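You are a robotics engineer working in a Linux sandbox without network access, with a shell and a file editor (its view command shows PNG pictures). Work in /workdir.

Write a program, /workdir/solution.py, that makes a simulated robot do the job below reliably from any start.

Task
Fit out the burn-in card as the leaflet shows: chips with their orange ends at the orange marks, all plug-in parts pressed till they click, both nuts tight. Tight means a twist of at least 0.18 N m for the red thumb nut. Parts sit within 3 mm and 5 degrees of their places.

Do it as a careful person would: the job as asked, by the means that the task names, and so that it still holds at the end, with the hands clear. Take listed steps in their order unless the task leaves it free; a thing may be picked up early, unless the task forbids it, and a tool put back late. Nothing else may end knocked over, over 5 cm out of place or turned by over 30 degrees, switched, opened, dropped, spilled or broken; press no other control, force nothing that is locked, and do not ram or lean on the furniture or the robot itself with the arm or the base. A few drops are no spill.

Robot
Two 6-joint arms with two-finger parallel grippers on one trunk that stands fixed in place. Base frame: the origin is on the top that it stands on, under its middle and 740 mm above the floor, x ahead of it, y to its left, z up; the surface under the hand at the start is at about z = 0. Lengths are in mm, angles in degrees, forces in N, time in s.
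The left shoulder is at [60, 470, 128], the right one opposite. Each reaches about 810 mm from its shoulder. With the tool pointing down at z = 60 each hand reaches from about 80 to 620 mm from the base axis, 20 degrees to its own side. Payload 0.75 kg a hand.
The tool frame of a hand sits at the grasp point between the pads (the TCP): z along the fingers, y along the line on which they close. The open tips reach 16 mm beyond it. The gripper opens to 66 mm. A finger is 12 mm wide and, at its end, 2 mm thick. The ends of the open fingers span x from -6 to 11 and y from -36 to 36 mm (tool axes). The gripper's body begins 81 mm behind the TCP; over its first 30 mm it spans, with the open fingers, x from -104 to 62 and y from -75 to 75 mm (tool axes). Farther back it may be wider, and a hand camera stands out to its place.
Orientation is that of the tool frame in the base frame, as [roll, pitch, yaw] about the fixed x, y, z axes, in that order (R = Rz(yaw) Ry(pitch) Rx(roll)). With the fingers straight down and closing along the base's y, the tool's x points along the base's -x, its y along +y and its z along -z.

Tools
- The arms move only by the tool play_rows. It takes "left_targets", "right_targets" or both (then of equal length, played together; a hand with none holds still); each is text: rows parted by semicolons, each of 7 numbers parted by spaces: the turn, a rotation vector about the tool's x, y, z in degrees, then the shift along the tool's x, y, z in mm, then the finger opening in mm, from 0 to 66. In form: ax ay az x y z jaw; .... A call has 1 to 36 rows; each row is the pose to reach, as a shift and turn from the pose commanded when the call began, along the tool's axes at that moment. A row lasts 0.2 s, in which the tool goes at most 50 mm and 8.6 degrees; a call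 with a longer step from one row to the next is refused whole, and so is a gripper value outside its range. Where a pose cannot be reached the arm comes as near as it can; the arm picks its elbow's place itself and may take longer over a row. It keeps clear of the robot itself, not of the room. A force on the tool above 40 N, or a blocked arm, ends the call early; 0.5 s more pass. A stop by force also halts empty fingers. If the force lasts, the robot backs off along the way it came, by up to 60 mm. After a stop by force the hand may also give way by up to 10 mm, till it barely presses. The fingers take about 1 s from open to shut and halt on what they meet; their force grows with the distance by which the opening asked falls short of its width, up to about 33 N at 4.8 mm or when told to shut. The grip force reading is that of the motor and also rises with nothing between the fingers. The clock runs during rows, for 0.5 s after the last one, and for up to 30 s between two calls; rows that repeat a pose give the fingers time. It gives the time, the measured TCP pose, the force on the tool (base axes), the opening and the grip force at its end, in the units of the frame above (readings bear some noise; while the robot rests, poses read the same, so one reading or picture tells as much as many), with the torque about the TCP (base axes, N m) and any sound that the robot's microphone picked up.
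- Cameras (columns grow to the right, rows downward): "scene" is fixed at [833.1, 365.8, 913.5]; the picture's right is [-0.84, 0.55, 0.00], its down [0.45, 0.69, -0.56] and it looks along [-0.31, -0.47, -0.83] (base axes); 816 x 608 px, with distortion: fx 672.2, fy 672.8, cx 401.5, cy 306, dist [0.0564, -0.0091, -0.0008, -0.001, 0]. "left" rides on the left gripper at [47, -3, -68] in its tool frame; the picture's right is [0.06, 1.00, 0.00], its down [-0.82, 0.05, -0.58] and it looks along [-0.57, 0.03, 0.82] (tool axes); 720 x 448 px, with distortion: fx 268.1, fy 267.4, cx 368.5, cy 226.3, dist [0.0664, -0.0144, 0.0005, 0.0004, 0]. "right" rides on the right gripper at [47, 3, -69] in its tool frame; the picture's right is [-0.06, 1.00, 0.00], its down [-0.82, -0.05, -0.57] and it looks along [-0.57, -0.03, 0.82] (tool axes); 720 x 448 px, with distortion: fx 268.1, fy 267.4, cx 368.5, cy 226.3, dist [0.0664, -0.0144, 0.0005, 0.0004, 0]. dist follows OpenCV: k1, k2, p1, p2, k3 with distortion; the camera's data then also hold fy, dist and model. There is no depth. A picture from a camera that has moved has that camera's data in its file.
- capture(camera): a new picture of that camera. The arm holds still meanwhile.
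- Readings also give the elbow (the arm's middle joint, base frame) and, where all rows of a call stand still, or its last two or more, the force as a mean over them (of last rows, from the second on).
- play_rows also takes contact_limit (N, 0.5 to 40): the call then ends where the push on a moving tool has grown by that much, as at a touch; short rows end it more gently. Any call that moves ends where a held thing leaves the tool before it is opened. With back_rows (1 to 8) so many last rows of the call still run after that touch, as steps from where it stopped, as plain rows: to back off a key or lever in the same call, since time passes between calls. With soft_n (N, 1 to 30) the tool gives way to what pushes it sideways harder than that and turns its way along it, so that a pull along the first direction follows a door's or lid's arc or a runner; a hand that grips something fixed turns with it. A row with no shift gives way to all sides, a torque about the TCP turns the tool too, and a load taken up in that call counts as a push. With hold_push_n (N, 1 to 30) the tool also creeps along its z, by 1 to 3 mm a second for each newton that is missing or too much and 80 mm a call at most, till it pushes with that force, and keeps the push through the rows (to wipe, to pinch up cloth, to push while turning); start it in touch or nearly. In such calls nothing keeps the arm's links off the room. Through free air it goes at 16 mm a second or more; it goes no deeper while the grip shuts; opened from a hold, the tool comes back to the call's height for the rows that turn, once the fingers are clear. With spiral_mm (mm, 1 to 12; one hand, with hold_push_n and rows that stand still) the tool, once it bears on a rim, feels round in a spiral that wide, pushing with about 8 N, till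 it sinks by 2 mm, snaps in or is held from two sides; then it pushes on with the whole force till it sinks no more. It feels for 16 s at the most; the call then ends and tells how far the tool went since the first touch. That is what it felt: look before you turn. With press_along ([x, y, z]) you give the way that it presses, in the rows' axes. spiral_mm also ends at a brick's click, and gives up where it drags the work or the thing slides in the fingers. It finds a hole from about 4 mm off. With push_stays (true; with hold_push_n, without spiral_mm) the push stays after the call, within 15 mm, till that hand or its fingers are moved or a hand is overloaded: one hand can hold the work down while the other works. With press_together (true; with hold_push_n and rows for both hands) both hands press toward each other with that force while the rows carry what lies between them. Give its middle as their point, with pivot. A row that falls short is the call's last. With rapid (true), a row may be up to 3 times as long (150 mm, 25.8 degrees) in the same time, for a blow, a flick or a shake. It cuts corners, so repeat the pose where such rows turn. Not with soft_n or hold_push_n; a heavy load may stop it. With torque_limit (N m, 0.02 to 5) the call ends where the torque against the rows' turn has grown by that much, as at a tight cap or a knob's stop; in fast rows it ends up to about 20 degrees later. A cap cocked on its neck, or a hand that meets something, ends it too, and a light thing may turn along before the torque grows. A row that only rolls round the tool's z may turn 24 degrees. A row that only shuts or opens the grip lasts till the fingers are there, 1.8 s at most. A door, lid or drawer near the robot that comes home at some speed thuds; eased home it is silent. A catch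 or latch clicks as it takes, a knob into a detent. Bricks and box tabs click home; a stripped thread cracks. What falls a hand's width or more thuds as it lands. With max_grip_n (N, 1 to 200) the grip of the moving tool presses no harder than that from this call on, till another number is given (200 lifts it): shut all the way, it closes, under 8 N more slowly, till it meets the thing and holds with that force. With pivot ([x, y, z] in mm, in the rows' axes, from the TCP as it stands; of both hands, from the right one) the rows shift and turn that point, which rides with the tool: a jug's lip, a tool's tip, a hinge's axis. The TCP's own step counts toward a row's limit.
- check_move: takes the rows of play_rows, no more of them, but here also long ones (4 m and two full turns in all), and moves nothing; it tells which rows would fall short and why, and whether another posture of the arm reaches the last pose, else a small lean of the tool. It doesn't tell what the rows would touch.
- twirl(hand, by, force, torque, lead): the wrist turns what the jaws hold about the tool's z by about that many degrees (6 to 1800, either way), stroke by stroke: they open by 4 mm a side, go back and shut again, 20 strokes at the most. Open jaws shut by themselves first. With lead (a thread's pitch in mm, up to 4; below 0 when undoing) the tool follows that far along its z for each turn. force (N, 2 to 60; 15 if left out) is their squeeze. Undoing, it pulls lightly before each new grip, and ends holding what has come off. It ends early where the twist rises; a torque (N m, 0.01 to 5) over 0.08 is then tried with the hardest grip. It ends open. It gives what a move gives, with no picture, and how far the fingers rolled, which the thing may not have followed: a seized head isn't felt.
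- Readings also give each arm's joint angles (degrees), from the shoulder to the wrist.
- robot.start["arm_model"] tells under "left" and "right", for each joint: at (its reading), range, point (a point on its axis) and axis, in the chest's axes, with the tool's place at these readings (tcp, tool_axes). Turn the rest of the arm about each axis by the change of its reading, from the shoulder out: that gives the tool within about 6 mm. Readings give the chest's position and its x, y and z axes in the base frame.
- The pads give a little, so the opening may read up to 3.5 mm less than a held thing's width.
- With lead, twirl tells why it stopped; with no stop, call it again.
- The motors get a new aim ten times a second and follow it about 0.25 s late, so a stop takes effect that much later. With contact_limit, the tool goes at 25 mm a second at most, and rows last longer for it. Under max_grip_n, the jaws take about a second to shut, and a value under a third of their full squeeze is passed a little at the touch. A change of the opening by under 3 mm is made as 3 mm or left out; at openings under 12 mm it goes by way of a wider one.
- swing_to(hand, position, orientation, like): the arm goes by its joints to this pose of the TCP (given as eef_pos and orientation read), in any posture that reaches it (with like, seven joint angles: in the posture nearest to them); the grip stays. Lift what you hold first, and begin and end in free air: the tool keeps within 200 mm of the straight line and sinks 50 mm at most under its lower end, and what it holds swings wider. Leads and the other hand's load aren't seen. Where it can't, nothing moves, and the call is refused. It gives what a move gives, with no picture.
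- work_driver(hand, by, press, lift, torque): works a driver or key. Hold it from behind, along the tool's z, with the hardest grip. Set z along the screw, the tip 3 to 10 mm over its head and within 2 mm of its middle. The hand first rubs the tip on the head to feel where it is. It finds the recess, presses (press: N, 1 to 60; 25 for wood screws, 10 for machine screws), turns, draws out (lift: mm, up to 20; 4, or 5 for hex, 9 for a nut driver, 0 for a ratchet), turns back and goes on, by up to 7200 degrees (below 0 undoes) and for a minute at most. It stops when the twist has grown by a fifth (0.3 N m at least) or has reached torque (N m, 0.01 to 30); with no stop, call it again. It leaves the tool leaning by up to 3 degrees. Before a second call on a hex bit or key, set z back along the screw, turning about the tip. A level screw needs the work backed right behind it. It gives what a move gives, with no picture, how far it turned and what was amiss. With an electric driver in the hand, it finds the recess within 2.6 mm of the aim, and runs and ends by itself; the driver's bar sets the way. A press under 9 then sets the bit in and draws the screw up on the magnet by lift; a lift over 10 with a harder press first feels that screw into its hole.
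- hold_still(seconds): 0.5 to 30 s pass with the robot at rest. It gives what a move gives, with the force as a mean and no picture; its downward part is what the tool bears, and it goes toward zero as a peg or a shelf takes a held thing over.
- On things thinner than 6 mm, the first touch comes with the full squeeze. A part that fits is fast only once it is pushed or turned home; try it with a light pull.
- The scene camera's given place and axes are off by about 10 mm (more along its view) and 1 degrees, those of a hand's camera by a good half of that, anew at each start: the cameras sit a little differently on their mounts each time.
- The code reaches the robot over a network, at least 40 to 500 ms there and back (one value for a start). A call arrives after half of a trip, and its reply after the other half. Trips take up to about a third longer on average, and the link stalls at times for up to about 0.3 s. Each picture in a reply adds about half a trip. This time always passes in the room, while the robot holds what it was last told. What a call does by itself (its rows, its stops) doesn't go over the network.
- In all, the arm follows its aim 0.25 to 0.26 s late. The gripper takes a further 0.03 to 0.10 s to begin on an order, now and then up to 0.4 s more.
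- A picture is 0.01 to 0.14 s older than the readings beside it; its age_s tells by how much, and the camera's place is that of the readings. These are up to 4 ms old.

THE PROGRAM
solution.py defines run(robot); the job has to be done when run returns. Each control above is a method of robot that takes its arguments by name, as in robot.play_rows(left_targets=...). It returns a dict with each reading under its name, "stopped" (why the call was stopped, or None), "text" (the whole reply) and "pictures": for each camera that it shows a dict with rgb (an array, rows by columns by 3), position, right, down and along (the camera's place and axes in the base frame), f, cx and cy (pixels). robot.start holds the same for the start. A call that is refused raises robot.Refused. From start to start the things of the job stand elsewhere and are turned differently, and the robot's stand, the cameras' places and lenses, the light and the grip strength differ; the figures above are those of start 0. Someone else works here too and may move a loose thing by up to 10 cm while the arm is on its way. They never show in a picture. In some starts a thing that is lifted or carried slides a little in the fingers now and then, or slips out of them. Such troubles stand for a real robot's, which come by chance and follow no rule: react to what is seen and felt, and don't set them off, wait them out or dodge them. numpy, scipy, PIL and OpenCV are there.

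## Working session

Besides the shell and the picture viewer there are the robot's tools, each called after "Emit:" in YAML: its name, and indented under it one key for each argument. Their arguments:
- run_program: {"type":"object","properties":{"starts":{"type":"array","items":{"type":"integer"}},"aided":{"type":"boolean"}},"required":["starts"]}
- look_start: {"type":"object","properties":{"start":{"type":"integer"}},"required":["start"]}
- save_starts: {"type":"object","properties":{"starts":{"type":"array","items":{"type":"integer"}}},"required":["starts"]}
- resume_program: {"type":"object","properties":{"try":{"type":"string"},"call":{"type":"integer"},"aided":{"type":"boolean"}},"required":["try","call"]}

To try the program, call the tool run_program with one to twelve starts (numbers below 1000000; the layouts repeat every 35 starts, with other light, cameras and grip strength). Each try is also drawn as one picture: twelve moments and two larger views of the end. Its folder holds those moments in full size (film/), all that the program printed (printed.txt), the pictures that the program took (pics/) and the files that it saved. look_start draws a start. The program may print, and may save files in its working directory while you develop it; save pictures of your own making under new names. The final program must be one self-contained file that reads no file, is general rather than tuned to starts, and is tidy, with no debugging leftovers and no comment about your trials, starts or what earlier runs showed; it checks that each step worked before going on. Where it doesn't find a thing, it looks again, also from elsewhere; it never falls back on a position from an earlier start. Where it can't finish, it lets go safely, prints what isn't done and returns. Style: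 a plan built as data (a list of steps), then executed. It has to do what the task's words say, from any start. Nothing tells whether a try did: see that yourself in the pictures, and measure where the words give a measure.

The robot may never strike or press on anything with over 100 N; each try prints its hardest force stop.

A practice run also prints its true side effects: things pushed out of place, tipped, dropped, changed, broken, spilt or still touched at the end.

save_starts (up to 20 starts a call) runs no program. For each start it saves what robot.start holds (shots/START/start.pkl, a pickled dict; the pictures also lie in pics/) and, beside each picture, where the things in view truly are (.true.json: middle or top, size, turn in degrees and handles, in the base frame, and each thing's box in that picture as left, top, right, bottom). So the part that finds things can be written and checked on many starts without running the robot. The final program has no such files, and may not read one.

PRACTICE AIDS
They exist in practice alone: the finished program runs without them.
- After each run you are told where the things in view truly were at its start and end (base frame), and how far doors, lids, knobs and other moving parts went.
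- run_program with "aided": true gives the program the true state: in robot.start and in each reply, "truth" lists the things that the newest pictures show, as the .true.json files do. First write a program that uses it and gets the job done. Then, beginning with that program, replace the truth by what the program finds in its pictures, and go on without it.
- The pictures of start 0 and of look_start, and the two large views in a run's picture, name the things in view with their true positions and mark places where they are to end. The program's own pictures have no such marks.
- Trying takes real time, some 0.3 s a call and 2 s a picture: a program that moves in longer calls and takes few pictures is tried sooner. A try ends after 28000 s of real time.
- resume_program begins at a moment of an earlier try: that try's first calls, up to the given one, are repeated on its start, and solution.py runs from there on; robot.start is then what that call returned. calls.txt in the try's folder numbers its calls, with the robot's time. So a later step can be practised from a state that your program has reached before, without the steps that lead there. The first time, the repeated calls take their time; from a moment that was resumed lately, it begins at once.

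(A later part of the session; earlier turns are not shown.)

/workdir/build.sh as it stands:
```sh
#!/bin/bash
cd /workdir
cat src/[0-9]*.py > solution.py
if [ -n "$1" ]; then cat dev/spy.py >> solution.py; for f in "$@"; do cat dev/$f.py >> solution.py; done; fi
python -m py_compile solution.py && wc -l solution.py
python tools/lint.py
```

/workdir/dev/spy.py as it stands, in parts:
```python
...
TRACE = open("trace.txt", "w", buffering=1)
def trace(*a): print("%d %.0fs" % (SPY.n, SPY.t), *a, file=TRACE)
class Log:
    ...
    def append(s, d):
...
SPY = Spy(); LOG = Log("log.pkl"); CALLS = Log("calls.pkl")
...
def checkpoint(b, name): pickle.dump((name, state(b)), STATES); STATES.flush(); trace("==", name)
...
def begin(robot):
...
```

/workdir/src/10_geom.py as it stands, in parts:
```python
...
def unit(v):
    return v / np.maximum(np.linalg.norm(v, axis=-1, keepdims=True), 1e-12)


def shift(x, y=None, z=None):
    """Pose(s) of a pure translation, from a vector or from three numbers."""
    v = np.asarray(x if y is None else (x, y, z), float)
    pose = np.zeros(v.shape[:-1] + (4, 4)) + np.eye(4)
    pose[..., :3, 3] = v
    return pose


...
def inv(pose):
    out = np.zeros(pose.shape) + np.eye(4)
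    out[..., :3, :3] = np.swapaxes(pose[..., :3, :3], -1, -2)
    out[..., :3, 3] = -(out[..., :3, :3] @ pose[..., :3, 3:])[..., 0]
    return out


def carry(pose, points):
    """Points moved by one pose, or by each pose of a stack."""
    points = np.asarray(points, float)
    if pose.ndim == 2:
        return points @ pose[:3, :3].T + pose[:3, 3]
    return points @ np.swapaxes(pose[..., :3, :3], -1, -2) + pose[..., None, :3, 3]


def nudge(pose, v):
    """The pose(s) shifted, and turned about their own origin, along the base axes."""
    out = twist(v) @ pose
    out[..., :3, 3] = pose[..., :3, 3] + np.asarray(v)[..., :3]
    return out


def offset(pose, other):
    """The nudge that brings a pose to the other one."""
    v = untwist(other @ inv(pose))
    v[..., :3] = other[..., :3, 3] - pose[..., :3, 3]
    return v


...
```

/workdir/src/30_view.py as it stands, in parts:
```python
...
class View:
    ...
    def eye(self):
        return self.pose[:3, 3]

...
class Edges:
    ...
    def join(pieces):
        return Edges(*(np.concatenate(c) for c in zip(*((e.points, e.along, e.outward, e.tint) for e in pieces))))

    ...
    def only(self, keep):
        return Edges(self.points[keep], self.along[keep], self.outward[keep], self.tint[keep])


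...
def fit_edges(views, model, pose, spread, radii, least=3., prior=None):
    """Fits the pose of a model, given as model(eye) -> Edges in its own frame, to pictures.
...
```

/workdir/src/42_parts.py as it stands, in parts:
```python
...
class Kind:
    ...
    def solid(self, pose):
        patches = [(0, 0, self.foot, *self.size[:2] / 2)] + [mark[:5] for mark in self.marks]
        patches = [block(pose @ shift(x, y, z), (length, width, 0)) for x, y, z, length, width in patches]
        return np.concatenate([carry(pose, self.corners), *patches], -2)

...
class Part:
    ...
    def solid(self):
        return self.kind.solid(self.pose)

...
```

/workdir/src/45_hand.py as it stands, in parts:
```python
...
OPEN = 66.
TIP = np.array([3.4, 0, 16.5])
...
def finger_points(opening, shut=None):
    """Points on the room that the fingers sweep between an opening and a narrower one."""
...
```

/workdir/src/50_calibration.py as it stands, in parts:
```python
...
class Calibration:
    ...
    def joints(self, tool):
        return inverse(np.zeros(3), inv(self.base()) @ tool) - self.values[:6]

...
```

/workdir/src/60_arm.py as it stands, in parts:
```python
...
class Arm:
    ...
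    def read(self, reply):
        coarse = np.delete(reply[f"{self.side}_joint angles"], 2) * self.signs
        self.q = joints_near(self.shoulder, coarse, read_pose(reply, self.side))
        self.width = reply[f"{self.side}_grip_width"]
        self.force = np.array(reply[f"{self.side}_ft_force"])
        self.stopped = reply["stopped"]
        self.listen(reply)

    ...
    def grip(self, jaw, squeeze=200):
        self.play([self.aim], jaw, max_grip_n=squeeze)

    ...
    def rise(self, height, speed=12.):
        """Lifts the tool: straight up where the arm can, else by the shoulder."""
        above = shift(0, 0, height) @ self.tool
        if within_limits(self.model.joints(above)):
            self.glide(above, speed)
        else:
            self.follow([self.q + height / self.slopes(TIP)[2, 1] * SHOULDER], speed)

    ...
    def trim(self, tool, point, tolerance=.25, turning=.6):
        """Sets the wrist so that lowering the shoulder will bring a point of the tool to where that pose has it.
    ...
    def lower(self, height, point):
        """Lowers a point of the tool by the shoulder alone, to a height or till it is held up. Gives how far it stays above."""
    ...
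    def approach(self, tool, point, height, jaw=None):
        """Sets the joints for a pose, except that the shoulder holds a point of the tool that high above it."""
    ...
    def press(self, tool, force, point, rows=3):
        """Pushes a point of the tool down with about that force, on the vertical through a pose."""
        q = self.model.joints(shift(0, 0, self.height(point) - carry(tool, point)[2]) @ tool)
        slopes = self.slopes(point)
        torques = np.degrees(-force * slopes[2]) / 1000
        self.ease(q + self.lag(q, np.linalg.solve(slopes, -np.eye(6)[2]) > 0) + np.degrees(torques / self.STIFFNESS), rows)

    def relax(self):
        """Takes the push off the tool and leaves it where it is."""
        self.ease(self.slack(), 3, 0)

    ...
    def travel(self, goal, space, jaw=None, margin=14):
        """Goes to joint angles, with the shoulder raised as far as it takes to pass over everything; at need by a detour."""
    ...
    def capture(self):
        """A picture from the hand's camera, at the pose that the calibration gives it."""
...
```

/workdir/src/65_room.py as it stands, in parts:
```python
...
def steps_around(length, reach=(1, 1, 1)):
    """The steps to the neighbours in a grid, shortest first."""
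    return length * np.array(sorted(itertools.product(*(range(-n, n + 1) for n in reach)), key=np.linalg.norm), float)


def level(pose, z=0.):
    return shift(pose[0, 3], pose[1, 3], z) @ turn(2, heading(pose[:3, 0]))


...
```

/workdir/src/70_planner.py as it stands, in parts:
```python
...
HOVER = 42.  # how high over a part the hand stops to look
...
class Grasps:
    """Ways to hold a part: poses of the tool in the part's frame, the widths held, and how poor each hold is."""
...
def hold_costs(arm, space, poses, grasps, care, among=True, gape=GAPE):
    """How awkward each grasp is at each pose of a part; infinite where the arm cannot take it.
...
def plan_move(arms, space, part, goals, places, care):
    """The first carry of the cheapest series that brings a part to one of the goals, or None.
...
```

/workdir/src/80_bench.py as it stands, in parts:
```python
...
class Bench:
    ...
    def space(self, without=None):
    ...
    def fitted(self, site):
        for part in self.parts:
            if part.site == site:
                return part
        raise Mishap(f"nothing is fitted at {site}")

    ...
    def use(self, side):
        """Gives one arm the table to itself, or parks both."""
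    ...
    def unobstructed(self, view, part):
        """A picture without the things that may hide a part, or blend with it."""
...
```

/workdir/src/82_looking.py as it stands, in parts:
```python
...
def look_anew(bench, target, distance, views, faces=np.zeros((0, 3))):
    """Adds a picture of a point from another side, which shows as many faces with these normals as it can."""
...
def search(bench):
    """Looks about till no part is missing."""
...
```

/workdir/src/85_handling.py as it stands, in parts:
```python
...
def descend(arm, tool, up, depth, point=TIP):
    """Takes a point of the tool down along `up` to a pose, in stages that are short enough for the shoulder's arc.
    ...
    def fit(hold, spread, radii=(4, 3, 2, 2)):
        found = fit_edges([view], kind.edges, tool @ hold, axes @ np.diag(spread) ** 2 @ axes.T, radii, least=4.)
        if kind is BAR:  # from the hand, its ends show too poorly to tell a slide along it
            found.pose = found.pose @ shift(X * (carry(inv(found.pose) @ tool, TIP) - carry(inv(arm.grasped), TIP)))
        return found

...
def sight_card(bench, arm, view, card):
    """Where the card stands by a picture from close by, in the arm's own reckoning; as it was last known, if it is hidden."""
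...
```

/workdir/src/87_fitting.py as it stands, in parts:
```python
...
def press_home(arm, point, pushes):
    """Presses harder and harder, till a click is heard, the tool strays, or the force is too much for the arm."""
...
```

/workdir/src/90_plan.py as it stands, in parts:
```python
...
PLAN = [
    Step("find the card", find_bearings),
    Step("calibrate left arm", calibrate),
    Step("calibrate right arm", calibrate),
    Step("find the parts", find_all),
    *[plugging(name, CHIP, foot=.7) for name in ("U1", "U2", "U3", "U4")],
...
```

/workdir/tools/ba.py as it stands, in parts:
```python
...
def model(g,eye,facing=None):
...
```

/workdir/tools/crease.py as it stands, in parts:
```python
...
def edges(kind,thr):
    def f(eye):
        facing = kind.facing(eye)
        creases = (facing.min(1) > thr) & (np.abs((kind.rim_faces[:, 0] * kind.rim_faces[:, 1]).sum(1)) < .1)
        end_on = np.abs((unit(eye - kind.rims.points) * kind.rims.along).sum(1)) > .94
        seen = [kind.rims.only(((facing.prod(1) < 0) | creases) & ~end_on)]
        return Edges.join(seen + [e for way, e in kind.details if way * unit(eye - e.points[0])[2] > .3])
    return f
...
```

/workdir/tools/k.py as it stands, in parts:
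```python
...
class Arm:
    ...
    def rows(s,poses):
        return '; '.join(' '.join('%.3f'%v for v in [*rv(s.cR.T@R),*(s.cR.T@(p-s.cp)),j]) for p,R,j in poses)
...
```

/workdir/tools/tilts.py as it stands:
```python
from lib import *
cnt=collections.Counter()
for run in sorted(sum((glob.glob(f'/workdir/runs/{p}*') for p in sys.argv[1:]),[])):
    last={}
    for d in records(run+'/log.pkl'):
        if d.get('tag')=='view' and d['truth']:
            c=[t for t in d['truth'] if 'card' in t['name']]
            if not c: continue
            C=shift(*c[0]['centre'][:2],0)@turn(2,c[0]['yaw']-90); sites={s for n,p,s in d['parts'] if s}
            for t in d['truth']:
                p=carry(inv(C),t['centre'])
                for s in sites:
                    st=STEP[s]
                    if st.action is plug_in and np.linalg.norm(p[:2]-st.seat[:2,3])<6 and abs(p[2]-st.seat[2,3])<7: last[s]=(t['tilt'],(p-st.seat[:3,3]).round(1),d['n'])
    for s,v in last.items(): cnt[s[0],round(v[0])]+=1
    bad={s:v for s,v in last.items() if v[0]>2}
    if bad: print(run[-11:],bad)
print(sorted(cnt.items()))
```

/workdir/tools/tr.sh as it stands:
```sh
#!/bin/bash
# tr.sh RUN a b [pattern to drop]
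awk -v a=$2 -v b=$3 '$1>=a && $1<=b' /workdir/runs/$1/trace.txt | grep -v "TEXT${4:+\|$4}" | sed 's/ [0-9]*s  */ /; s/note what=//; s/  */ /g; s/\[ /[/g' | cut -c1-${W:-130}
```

```bash
cd /workdir; sed -n 86,100p src/10_geom.py; grep -n "def best_fit" -A14 src/*.py | cut -c1-170; grep -n "def steps_around" -A8 src/*.py | cut -c1-170; cat src/88_nuts.py; cat src/45_hand.py | sed -n 1,74p; cd tools; python3 tilts.py 028 026
```

```text
    return np.degrees(np.arctan2(v[..., 1], v[..., 0]))

src/65_room.py:43:def best_fit(views, model, starts, spread, radii, enough, **options):
src/65_room.py-44-    """Fits from one start after the other, till one is good enough."""
src/65_room.py-45-    best = None
src/65_room.py-46-    for start in starts:
src/65_room.py-47-        fit = fit_edges(views, model, start, spread, radii, **options)
src/65_room.py-48-        best = fit if best is None or fit.hits > best.hits else best
src/65_room.py-49-        if best.share >= enough and best.hits > 40:
src/65_room.py-50-            break
src/65_room.py-51-    return best
src/65_room.py-52-
src/65_room.py-53-
src/65_room.py-54-def steps_around(length, reach=(1, 1, 1)):
src/65_room.py-55-    """The steps to the neighbours in a grid, shortest first."""
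src/65_room.py-56-    return length * np.array(sorted(itertools.product(*(range(-n, n + 1) for n in reach)), key=np.linalg.norm), float)
src/65_room.py-57-
src/65_room.py:54:def steps_around(length, reach=(1, 1, 1)):
src/65_room.py-55-    """The steps to the neighbours in a grid, shortest first."""
src/65_room.py-56-    return length * np.array(sorted(itertools.product(*(range(-n, n + 1) for n in reach)), key=np.linalg.norm), float)
src/65_room.py-57-
src/65_room.py-58-
src/65_room.py-59-def level(pose, z=0.):
src/65_room.py-60-    return shift(pose[0, 3], pose[1, 3], z) @ turn(2, heading(pose[:3, 0]))
src/65_room.py-61-
src/65_room.py-62-


# ---------------------------------------------------------------- turning the nuts

ROLL = np.eye(6)[5]
STROKE = (-160., 160.)  # of the wrist's roll
FREE_TURN = 1900.  # brings a nut to just over the bar; with both there, the bar stays level as they are tightened
TIGHT = .38  # N m at the wrist, whose own friction takes up to a quarter of that
AXLE = TIP * Z  # the point between the fingertips that the roll leaves in place
AXLE_HEIGHT = 79.5  # there the pads cover a nut all its way down, and clear the bar


def stand_over(bench, nut):
    """Sets open fingers around a nut on its stud, as upright as an arm can, with the wrist's roll on the stud's axis."""
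    lean, azimuth = (v.ravel() for v in np.meshgrid(np.arange(0, 17, 2), np.arange(0, 360, 20)))
    stances = shift(.3 * (lean[:, None] - 10).clip(0) * Z) @ turn(2, azimuth) @ turn(1, 180 + lean) @ shift(-AXLE)
    stud, space, options = (*STUDS[nut.site], AXLE_HEIGHT), bench.space(nut), []
    for arm in bench.arms.values():
        q = arm.model.joints(shift(carry(bench.card, stud)) @ stances) * (1 - ROLL)
        for k in np.nonzero(within_limits(q, 4))[0]:
            options.append((lean[k] + 20 * stretch(q[k]) + 8 * ramp(q[k, 4], 30, 8) + 4 * arm.aversion(q[k] + STROKE[0] * ROLL), arm, q[k]))
    for _, arm, q in sorted(options, key=lambda option: option[0]):
        frames = arm.model.frames(q + np.arange(0, 360, 30)[:, None] * ROLL)
        if (space.clearance(frames, finger_points(NUT.size[0] + GAPE)[:1], 0) > 0).all():
            break
    else:
        raise Mishap("no hand can stand over the nut")
    arm, q = bench.use(arm.side), q + STROKE[0] * ROLL
    stance = shift(-carry(bench.card, stud)) @ arm.model.tool(q)
    arm.travel(q - 6 * SHOULDER, bench.space(), OPEN)
    tool = shift(carry(sight_card(bench, arm, arm.capture(), bench.card), stud)) @ stance
    LOG.append(dict(tag="note", what="stance", side=arm.side, q=q, lean=np.degrees(np.arccos(np.clip(-tool[2, 2], -1, 1)))))
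    arm.approach(tool, AXLE, 22, NUT.size[0] + GAPE)
    if descend(arm, tool, Z, 18, AXLE) > 4:
        raise Mishap("the fingers met something beside the nut")
    return arm, tool


def astray(arm, tool):
    """Whether the fingertips are too far from where a stance has them."""
    error = carry(arm.tool, AXLE) - carry(tool, AXLE)
    LOG.append(dict(tag="note", what="axle", error=error))
    return np.linalg.norm(error[:2]) > 2 or not -2.5 < error[2] < 1.5


def clasp(bench, arm, tool, nut, squeeze):
    """Winds the open hand back for a stroke, clear of the bar, and shuts it on the nut."""
    height = carry(tool, AXLE)[2]
    if arm.height(AXLE) < height - 2.5:
        arm.hang(height, AXLE)
    wind(arm, STROKE[0])
    for tries in range(6):
        if not astray(arm, tool):
            break
        arm.hang(height, AXLE)
        if tries or astray(arm, tool):
            arm.trim(tool, AXLE, .6, 0.)
    else:
        raise Mishap("the hand does not keep its place at the nut")
    arm.grip(0, squeeze)
    if abs(arm.width - NUT.size[0]) > 5:
        if arm.width < NUT.size[0] / 2 and not nut.turned:
            bench.forget(nut)
        unhand(arm)
        raise Mishap("the fingers did not close on the nut as they should")


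def wind(arm, angle):
    """Rolls the wrist's aim to an angle, the other joints slack lest they sag. Gives the twist that is left, in N m."""
    arm.play([np.where(ROLL, roll, arm.slack()) for roll in (arm.aim, angle)], rest=1)
    return np.radians(arm.aim - arm.q - arm.lag(arm.q, True))[5] * arm.STIFFNESS[5]


def unhand(arm):
    arm.play([np.where(ROLL, arm.q, arm.aim)])
    arm.grip(NUT.size[0] + GAPE - 2)


def run_down(bench, step):
    """Turns a nut down its stud, with a grip so light that it slips if the nut meets the bar early."""
    nut = bench.fitted(step.after)
    while nut.turned < FREE_TURN:
        arm, tool = stand_over(bench, nut)
        while nut.turned < FREE_TURN and arm.aim_known:
            clasp(bench, arm, tool, nut, 4)
            with contextlib.suppress(Mishap):
                wind(arm, min(STROKE[1], STROKE[0] + FREE_TURN - nut.turned + 20))
            nut.turned += max(arm.q[5] - STROKE[0], 120)
            LOG.append(dict(tag="note", what="stroke", width=arm.width, turned=nut.turned))
            unhand(arm)
        arm.rise(HOVER, 8)


def tighten(bench, step):
    """Turns a nut on in short steps, with the hardest grip, till it takes the full twist; and sees that it is down."""
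    nut = bench.fitted(step.after)
    arm, tool = stand_over(bench, nut)
    for _ in range(10):
        clasp(bench, arm, tool, nut, 200)
        twists = [0.]
        while (holding := arm.width > NUT.size[0] - 5) and twists[-1] < TIGHT and arm.aim[5] < STROKE[1]:
            onward = np.clip(45 * (TIGHT + .1 - twists[-1]), 4, 20) if len(twists) > 1 else 8
            twists.append(wind(arm, min(arm.aim[5] + onward, STROKE[1])))
        clear_of_bar = arm.height(AXLE) > carry(tool, AXLE)[2] - 4
        LOG.append(dict(tag="note", what="twists", twists=np.round(twists, 2).tolist(), error=carry(arm.tool, AXLE) - carry(tool, AXLE)))
        unhand(arm)
        if twists[-1] >= TIGHT and holding and clear_of_bar:
            break
    else:
        raise Mishap("the nut does not get tight")
    arm.rise(HOVER, 8)
    nut.pose = bench.card @ step.seat
    off = sight_seat(bench, arm, arm.capture(), nut, step.seat)
    if off is not None and off[2] > 3:
        raise Mishap("the nut binds before it is down")


# ---------------------------------------------------------------- the hand

OPEN = 66.
TIP = np.array([3.4, 0, 16.5])
# Each finger as its camera sees it, y counted outward from the pad: knuckle, tip (three corners), inner rim.
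FINGER_OUTLINES = {
    -1: np.array([(15.9, 18.9, -22), (8., 2.4, 16.5), (8., -.2, 16.5), (-1.5, -.3, 16.5), (-20.1, 4.9, -35)]),
    1: np.array([(16.5, 18.5, -22), (8.5, 1.4, 16.9), (8.5, .3, 16.9), (-1.2, .1, 16.3), (-19.8, 5.4, -35)]),
}
# Sections through a finger: z, least and greatest x, thickness.
FINGER_SECTIONS = ((16.5, -1.5, 8.3, 2.3), (11, -3.5, 9.5, 5), (5.5, -5.5, 10.5, 7.5), (0, -7, 11.5, 10),
                   (-8, -10.5, 13, 13), (-16, -14, 15, 16.5), (-25, -18, 17, 20), (-35, -22, 20, 24),
                   (-47, -27, 25, 29), (-60, -30, 28, 29))
HAND_BODY = np.array(
    [(x, y, z) for x, z in ((-40, -105), (-40, -76), (-17, -76), (6, -76), (28, -76), (28, -105))
     for y in np.linspace(-77, 77, 8)]
    + [(x, y, z) for x, z in ((42, -68), (59, -73), (60, -96)) for y in (-12, 12)]
    + [(x, y, z) for x, z in ((-60, -105), (-80, -98), (-96, -89), (-107, -106), (-118, -124)) for y in (-22, 0, 22)])
# The line of sight that runs just clear of the fingertips, as a frame whose z points along it.
SIGHT = shift(47, 0, -68) @ turn(1, -18)


def finger_outline(side, opening):
    return (FINGER_OUTLINES[side] + (0, opening / 2, 0)) * (1, side, 1)


def finger_edges(opening):
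    pieces, dark = [], (-.33,) * 3
    for side in (-1, 1):
        knuckle, outer, inner, lower, rim = finger_outline(side, opening)
        pieces += [Edges.line(outer, knuckle, (1, side, 1), 14, dark, .9),
                   Edges.line(inner, lower, (0, -side, .5), 5, dark, .7),
                   Edges.line(lower, rim, (-.5, -side, 0), 14, dark, .9)]
    return Edges.join(pieces)


def mask_fingers(view, tool, opening, margin):
    """Marks the pixels that the hand itself takes up."""
    view.free[:4] = 0
    for side in (-1, 1):
        pixels = view.project(carry(tool, finger_outline(side, opening)))
        below = pixels[-1] + 600 * unit(pixels[-1] - pixels[-2])
        beside = pixels[0] + (600 * side, -10)
        shape = np.round(np.vstack([beside, pixels, below, (beside[0], below[1])])).astype(np.int32)
        cv2.fillPoly(view.free, [shape], 0)
        cv2.polylines(view.free, [shape], True, 0, 2 * margin)


def finger_points(opening, shut=None):
    """Points on the room that the fingers sweep between an opening and a narrower one."""
    inner = (opening if shut is None else shut) / 2
    points = []
    for z, low, high, thickness in FINGER_SECTIONS:
        outer = opening / 2 + thickness
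        points += [(x, outer, z) for x in np.linspace(low, high, 2 + int((high - low) / 12))]
        points += [(x, y, z) for x in (low, high) for y in (inner, (inner + outer) / 2)]
    return np.vstack([points, np.array(points) * (1, -1, 1)])


def base_gap(q):
    """How far the hand is from where the robot steps in to keep it off the arm's own base."""
    balls = carry(forward(68 * Z, q), [(0, 31, -90), (0, -31, -90), (0, 39, -28), (0, -39, -28)])
    beyond = np.concatenate([np.abs(balls[..., :2]) - (51, 33), balls[..., 2:]], -1).clip(0)
    return (np.linalg.norm(beyond, axis=-1) - (104, 104, 80, 80)).min(-1)


def link_points(frames):
    """Points along the middle of the upper arm, the forearm and the wrist, and on both sides where the joints bulge."""
    return np.concatenate([carry(frames[1], [(0, 0, z) for z in (130, 170, 210, 250, 300)] + [(20, y, 240) for y in (-10, 10)]),
                           carry(frames[2], [(0, 0, z) for z in (60, 120, 180, 240)] + [(0, y, -10) for y in (-12, 12)]),
                           carry(frames[3], [(0, y, 100) for y in (-16, 16)]),
                           carry(frames[-1], [(0, 0, -165), (0, 0, -130)])], -2)
026_start31 {'R4': (3, array([0., 0., 1.]), 1725)}
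026_start33 {'R3': (4, array([0., 0., 1.]), 1933)}
026_start62 {'R4': (5, array([-2.,  0.,  1.]), 1833)}
028_start44 {'R4': (3, array([-0.3,  0.1,  0. ]), 2202)}
028_start54 {'R4': (3, array([1., 1., 0.]), 1808)}
028_start71 {'R3': (4, array([ 0., -1.,  0.]), 1956)}
028_start75 {'K1': (3, array([0., 1., 0.]), 1876)}
[(('F', 0), 7), (('F', 1), 30), (('F', 2), 6), (('J', 1), 2), (('J', 2), 1), (('K', 1), 2), (('K', 3), 1), (('R', 0), 31), (('R', 1), 50), (('R', 2), 4), (('R', 3), 3), (('R', 4), 2), (('R', 5), 1), (('U', 0), 95)]
```

```bash
cd /workdir; cat > dev/lean.py <<'EOF'

def sight_lean(bench, part, step, views):
    place, kind = bench.card @ step.seat, part.kind
    lever = np.eye(6); lever[0, 4], lever[1, 3] = np.radians(-kind.foot), np.radians(kind.foot)
    spread = lever @ np.diag([.8, .8, 1, 5, 5, 2]) ** 2 @ lever.T
    def bare(eye):
        e = kind.edges(eye); return e.only(e.points[:, 2] > kind.foot + step.rim + 1)
    fits = [fit_edges(views, bare, nudge(place, lever @ (0, 0, 0, *tilt)), spread, (4, 3, 2, 2), least=4., prior=place) for tilt in steps_around(6, (1, 1, 0))]
    return max(fits, key=lambda fit: fit.hits)
def gauge(bench, name, count=2):
    step = {s.name: s for s in PLAN}[name]; part = bench.fitted(name); views = []; clear = []
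    for _ in range(count):
        look_anew(bench, part.pose[:3, 3], 135, views)
        card = sight_card(bench, bench.active, views[-1], bench.card)
        v = bench.unobstructed(views[-1], part); v.pose = bench.card @ inv(card) @ v.pose; clear.append(v)
        f = sight_lean(bench, part, step, [v]); trace("lean1", name, offset(bench.card @ step.seat, f.pose), f.hits, f.seen)
    f = sight_lean(bench, part, step, clear); print(SPY.n, name, offset(bench.card @ step.seat, f.pose), f.hits, f.seen, [(t["name"][:5], t["tilt"]) for t in SPY.truth or [] if np.linalg.norm(np.array(t["centre"]) - part.pose[:3, 3]) < 12])
    return f.pose
def poke_at(bench, part, point, pushes):
    pokes, arms = Grasps.pokes(part.kind), list(bench.arms.values())
    at = shift(point - (0, 0, part.kind.size[2] / 2)) @ level(part.pose) ; at[:3, 3] = point - (0, 0, part.kind.size[2] / 2)
    costs = np.array([hold_costs(arm, bench.space(part), at[None], pokes, 2.)[0] for arm in arms])
    which, how = np.unravel_index(costs.argmin(), costs.shape)
    arm, poke = bench.use(arms[which].side), inv(bench.card) @ at @ pokes.poses[how]
    arm.travel(arm.model.joints(shift(0, 0, HOVER) @ bench.card @ poke), bench.space(), OPEN)
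    tool, arm.clicked = sight_card(bench, arm, arm.capture(), bench.card) @ poke, False
    print("poke", arm.side, tool[:3, 2])
    arm.grip(0); arm.approach(tool, TIP, 6); arm.trim(tool, TIP, .5)
    print("left", arm.lower(carry(tool, TIP)[2] - 4, TIP) - 4)
    press_home(arm, TIP, pushes); arm.relax(); arm.rise(HOVER, 8)
def run(robot):
    bench = begin(robot)
    try:
        for name in ("R3", "R4", "F2"): gauge(bench, name)
        pose = gauge(bench, "K1", 3); part = bench.fitted("K1")
        way = unit(pose[:3, 2] * (1, 1, 0)); local = -pose[:3, :3].T @ way
        reach = (part.kind.size[:2] / 2 - 4) / np.abs(local[:2]).clip(1e-3)
        point = carry(pose, np.array([*(local[:2] * reach.min()), part.kind.size[2] / 2])); print(way, point - pose[:3, 3])
        poke_at(bench, part, point, (12, 18, 24)); pose = gauge(bench, "K1")
        checkpoint(bench, "poked")
        part.pose = bench.card @ {s.name: s for s in PLAN}["K1"].seat
        move = plan_move(list(bench.arms.values()), bench.space(part), part, part.pose[None], [], 1.)
        arm = bench.use(move.arm.side); tool = part.pose @ move.grasp; print("grasp", arm.side, move.width, tool[:3, 1], tool[:3, 2])
        arm.travel(arm.model.joints(shift(0, 0, HOVER) @ tool), bench.space(), OPEN)
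        tool = sight_card(bench, arm, arm.capture(), bench.card) @ inv(bench.card) @ tool
        depth = part.solid()[:, 2].max() - carry(tool, finger_points(0))[:, 2].min()
        arm.approach(tool, TIP, depth + 5, move.width + 14); descend(arm, tool, Z, depth); arm.grip(0); print("width", arm.width, offset(tool, arm.tool))
        arm.trim(tool, TIP); print(offset(tool, arm.tool)); arm.press(arm.tool, 15, TIP); arm.relax(); arm.grip(move.width + 12); arm.rise(HOVER, 8)
        gauge(bench, "K1"); checkpoint(bench, "gripped")
    except Exception:
        traceback.print_exc(file=TRACE); print(traceback.format_exc()[-400:])
EOF
echo "028_start39 1799" > resume.txt; ./build.sh lean; sed -n '1795,1803p' runs/028_start39/calls.txt | cut -c1-120
```

```text
2767 solution.py
undefined {} attrs {'ravel': 720}
unused []
1795 3143.2 s play_rows
1796 3144.9 s play_rows
1797 3146.2 s play_rows
1798 3147.6 s play_rows
1799 3149.9 s play_rows
1800 3152.4 s play_rows
1801 3152.6 s capture
1802 3156.0 s play_rows
1803 3156.2 s capture
```

Emit:
resume_program:
  try: "028_start39"
  call: 1799
  aided: true

```text
start 39: the program ran to its end; ended at 3317 s after 88 calls; force stops 0; side effects: none; picture: runs/029_start39/film.png
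truly, at the start (base frame, mm): burn-in card middle [475.0, -70.0, 46.0], turned 90.0 degrees; heat sink middle [460.0, -523.0, 21.0], turned -166.0 degrees; heat sink middle [376.0, -495.0, 24.0], turned -2.0 degrees; heat sink middle [658.0, -380.0, 22.0], turned -59.0 degrees; heat sink middle [578.0, -278.0, 22.0], turned 44.0 degrees; clamp bar middle [380.0, 240.0, 21.0], turned 90.0 degrees; chip carrier middle [573.0, -457.0, 16.0], turned -28.0 degrees; chip carrier middle [580.0, -407.0, 16.0], turned 90.0 degrees; chip carrier middle [440.0, -323.0, 16.0], turned 65.0 degrees; chip carrier middle [495.0, -402.0, 16.0], turned 140.0 degrees; yellow load module middle [397.0, -372.0, 17.0], turned -87.0 degrees; red load module middle [329.0, -284.0, 9.0], turned -85.0 degrees; white load module middle [203.0, -354.0, 9.0], turned 67.0 degrees; blue load module middle [410.0, -405.0, 22.0], turned 90.0 degrees; orange fuse holder middle [449.0, 228.0, 15.0], turned -114.0 degrees; orange fuse holder middle [473.0, 363.0, 15.0], turned -85.0 degrees
truly, at the end (base frame, mm): burn-in card middle [475.0, -70.0, 46.0], turned 90.0 degrees; heat sink middle [419.0, 5.0, 48.0], turned 90.0 degrees; heat sink middle [419.0, -45.0, 48.0], turned 90.0 degrees; heat sink middle [419.0, -96.0, 48.0], turned 90.0 degrees; heat sink middle [420.0, -145.0, 48.0], turned 90.0 degrees; clamp bar middle [419.0, -71.0, 67.0], turned -90.0 degrees; yellow load module middle [483.0, -145.0, 39.0], turned 90.0 degrees; red load module middle [483.0, -95.0, 39.0], turned 90.0 degrees; white load module middle [483.0, -45.0, 39.0], turned -90.0 degrees; blue load module middle [482.0, 5.0, 39.0], turned 90.0 degrees; orange fuse holder middle [539.0, -170.0, 38.0], turned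 -91.0 degrees; orange fuse holder middle [539.0, -128.0, 38.0], turned 90.0 degrees; black shorting plug middle [580.0, 270.0, 21.0], turned 90.0 degrees; black shorting plug middle [561.0, 318.0, 15.0], turned 151.0 degrees; grey relay middle [538.0, 24.0, 42.0], turned -90.0 degrees; red thumb nut middle [420.0, -188.0, 80.0], turned 76.0 degrees
1806 R3 [ 0.2  0.1  0.4 -0.6  0.4 -0. ] 64 72 [('white', 1)]
1813 R4 [-0.3 -0.2  0.2 -0.4  0.1  0.4] 59 63 [('blue ', 0)]
1820 F2 [-0.3 -0.3  0.6  0.5 -0.1 -0.5] 56 58 [('orang', 1)]
1829 K1 [-1.5 -0.2  0.9 -0.3 -6.6 -0.1] 94 110 []
[-1.  0.  0.] [ 5.  -0.2 17.7]
poke left [ 0.4 -0.3 -0.9]
left 0.27078648587220755
1857 K1 [-1.   0.1  0.9  0.9 -4.2  0.3] 67 70 []
grasp left 22.0 [-1.  0.  0.] [-0.  -0.7 -0.7]
width 21.8 [-0.6  0.8 -2.  -0.2  0.8 -0.3]
[-0.2  0.7 -2.  -0.3  0.7 -0.4]
1887 K1 [ 0.  -0.2  0.2 -0.4 -1.3  0.5] 69 70 []
```

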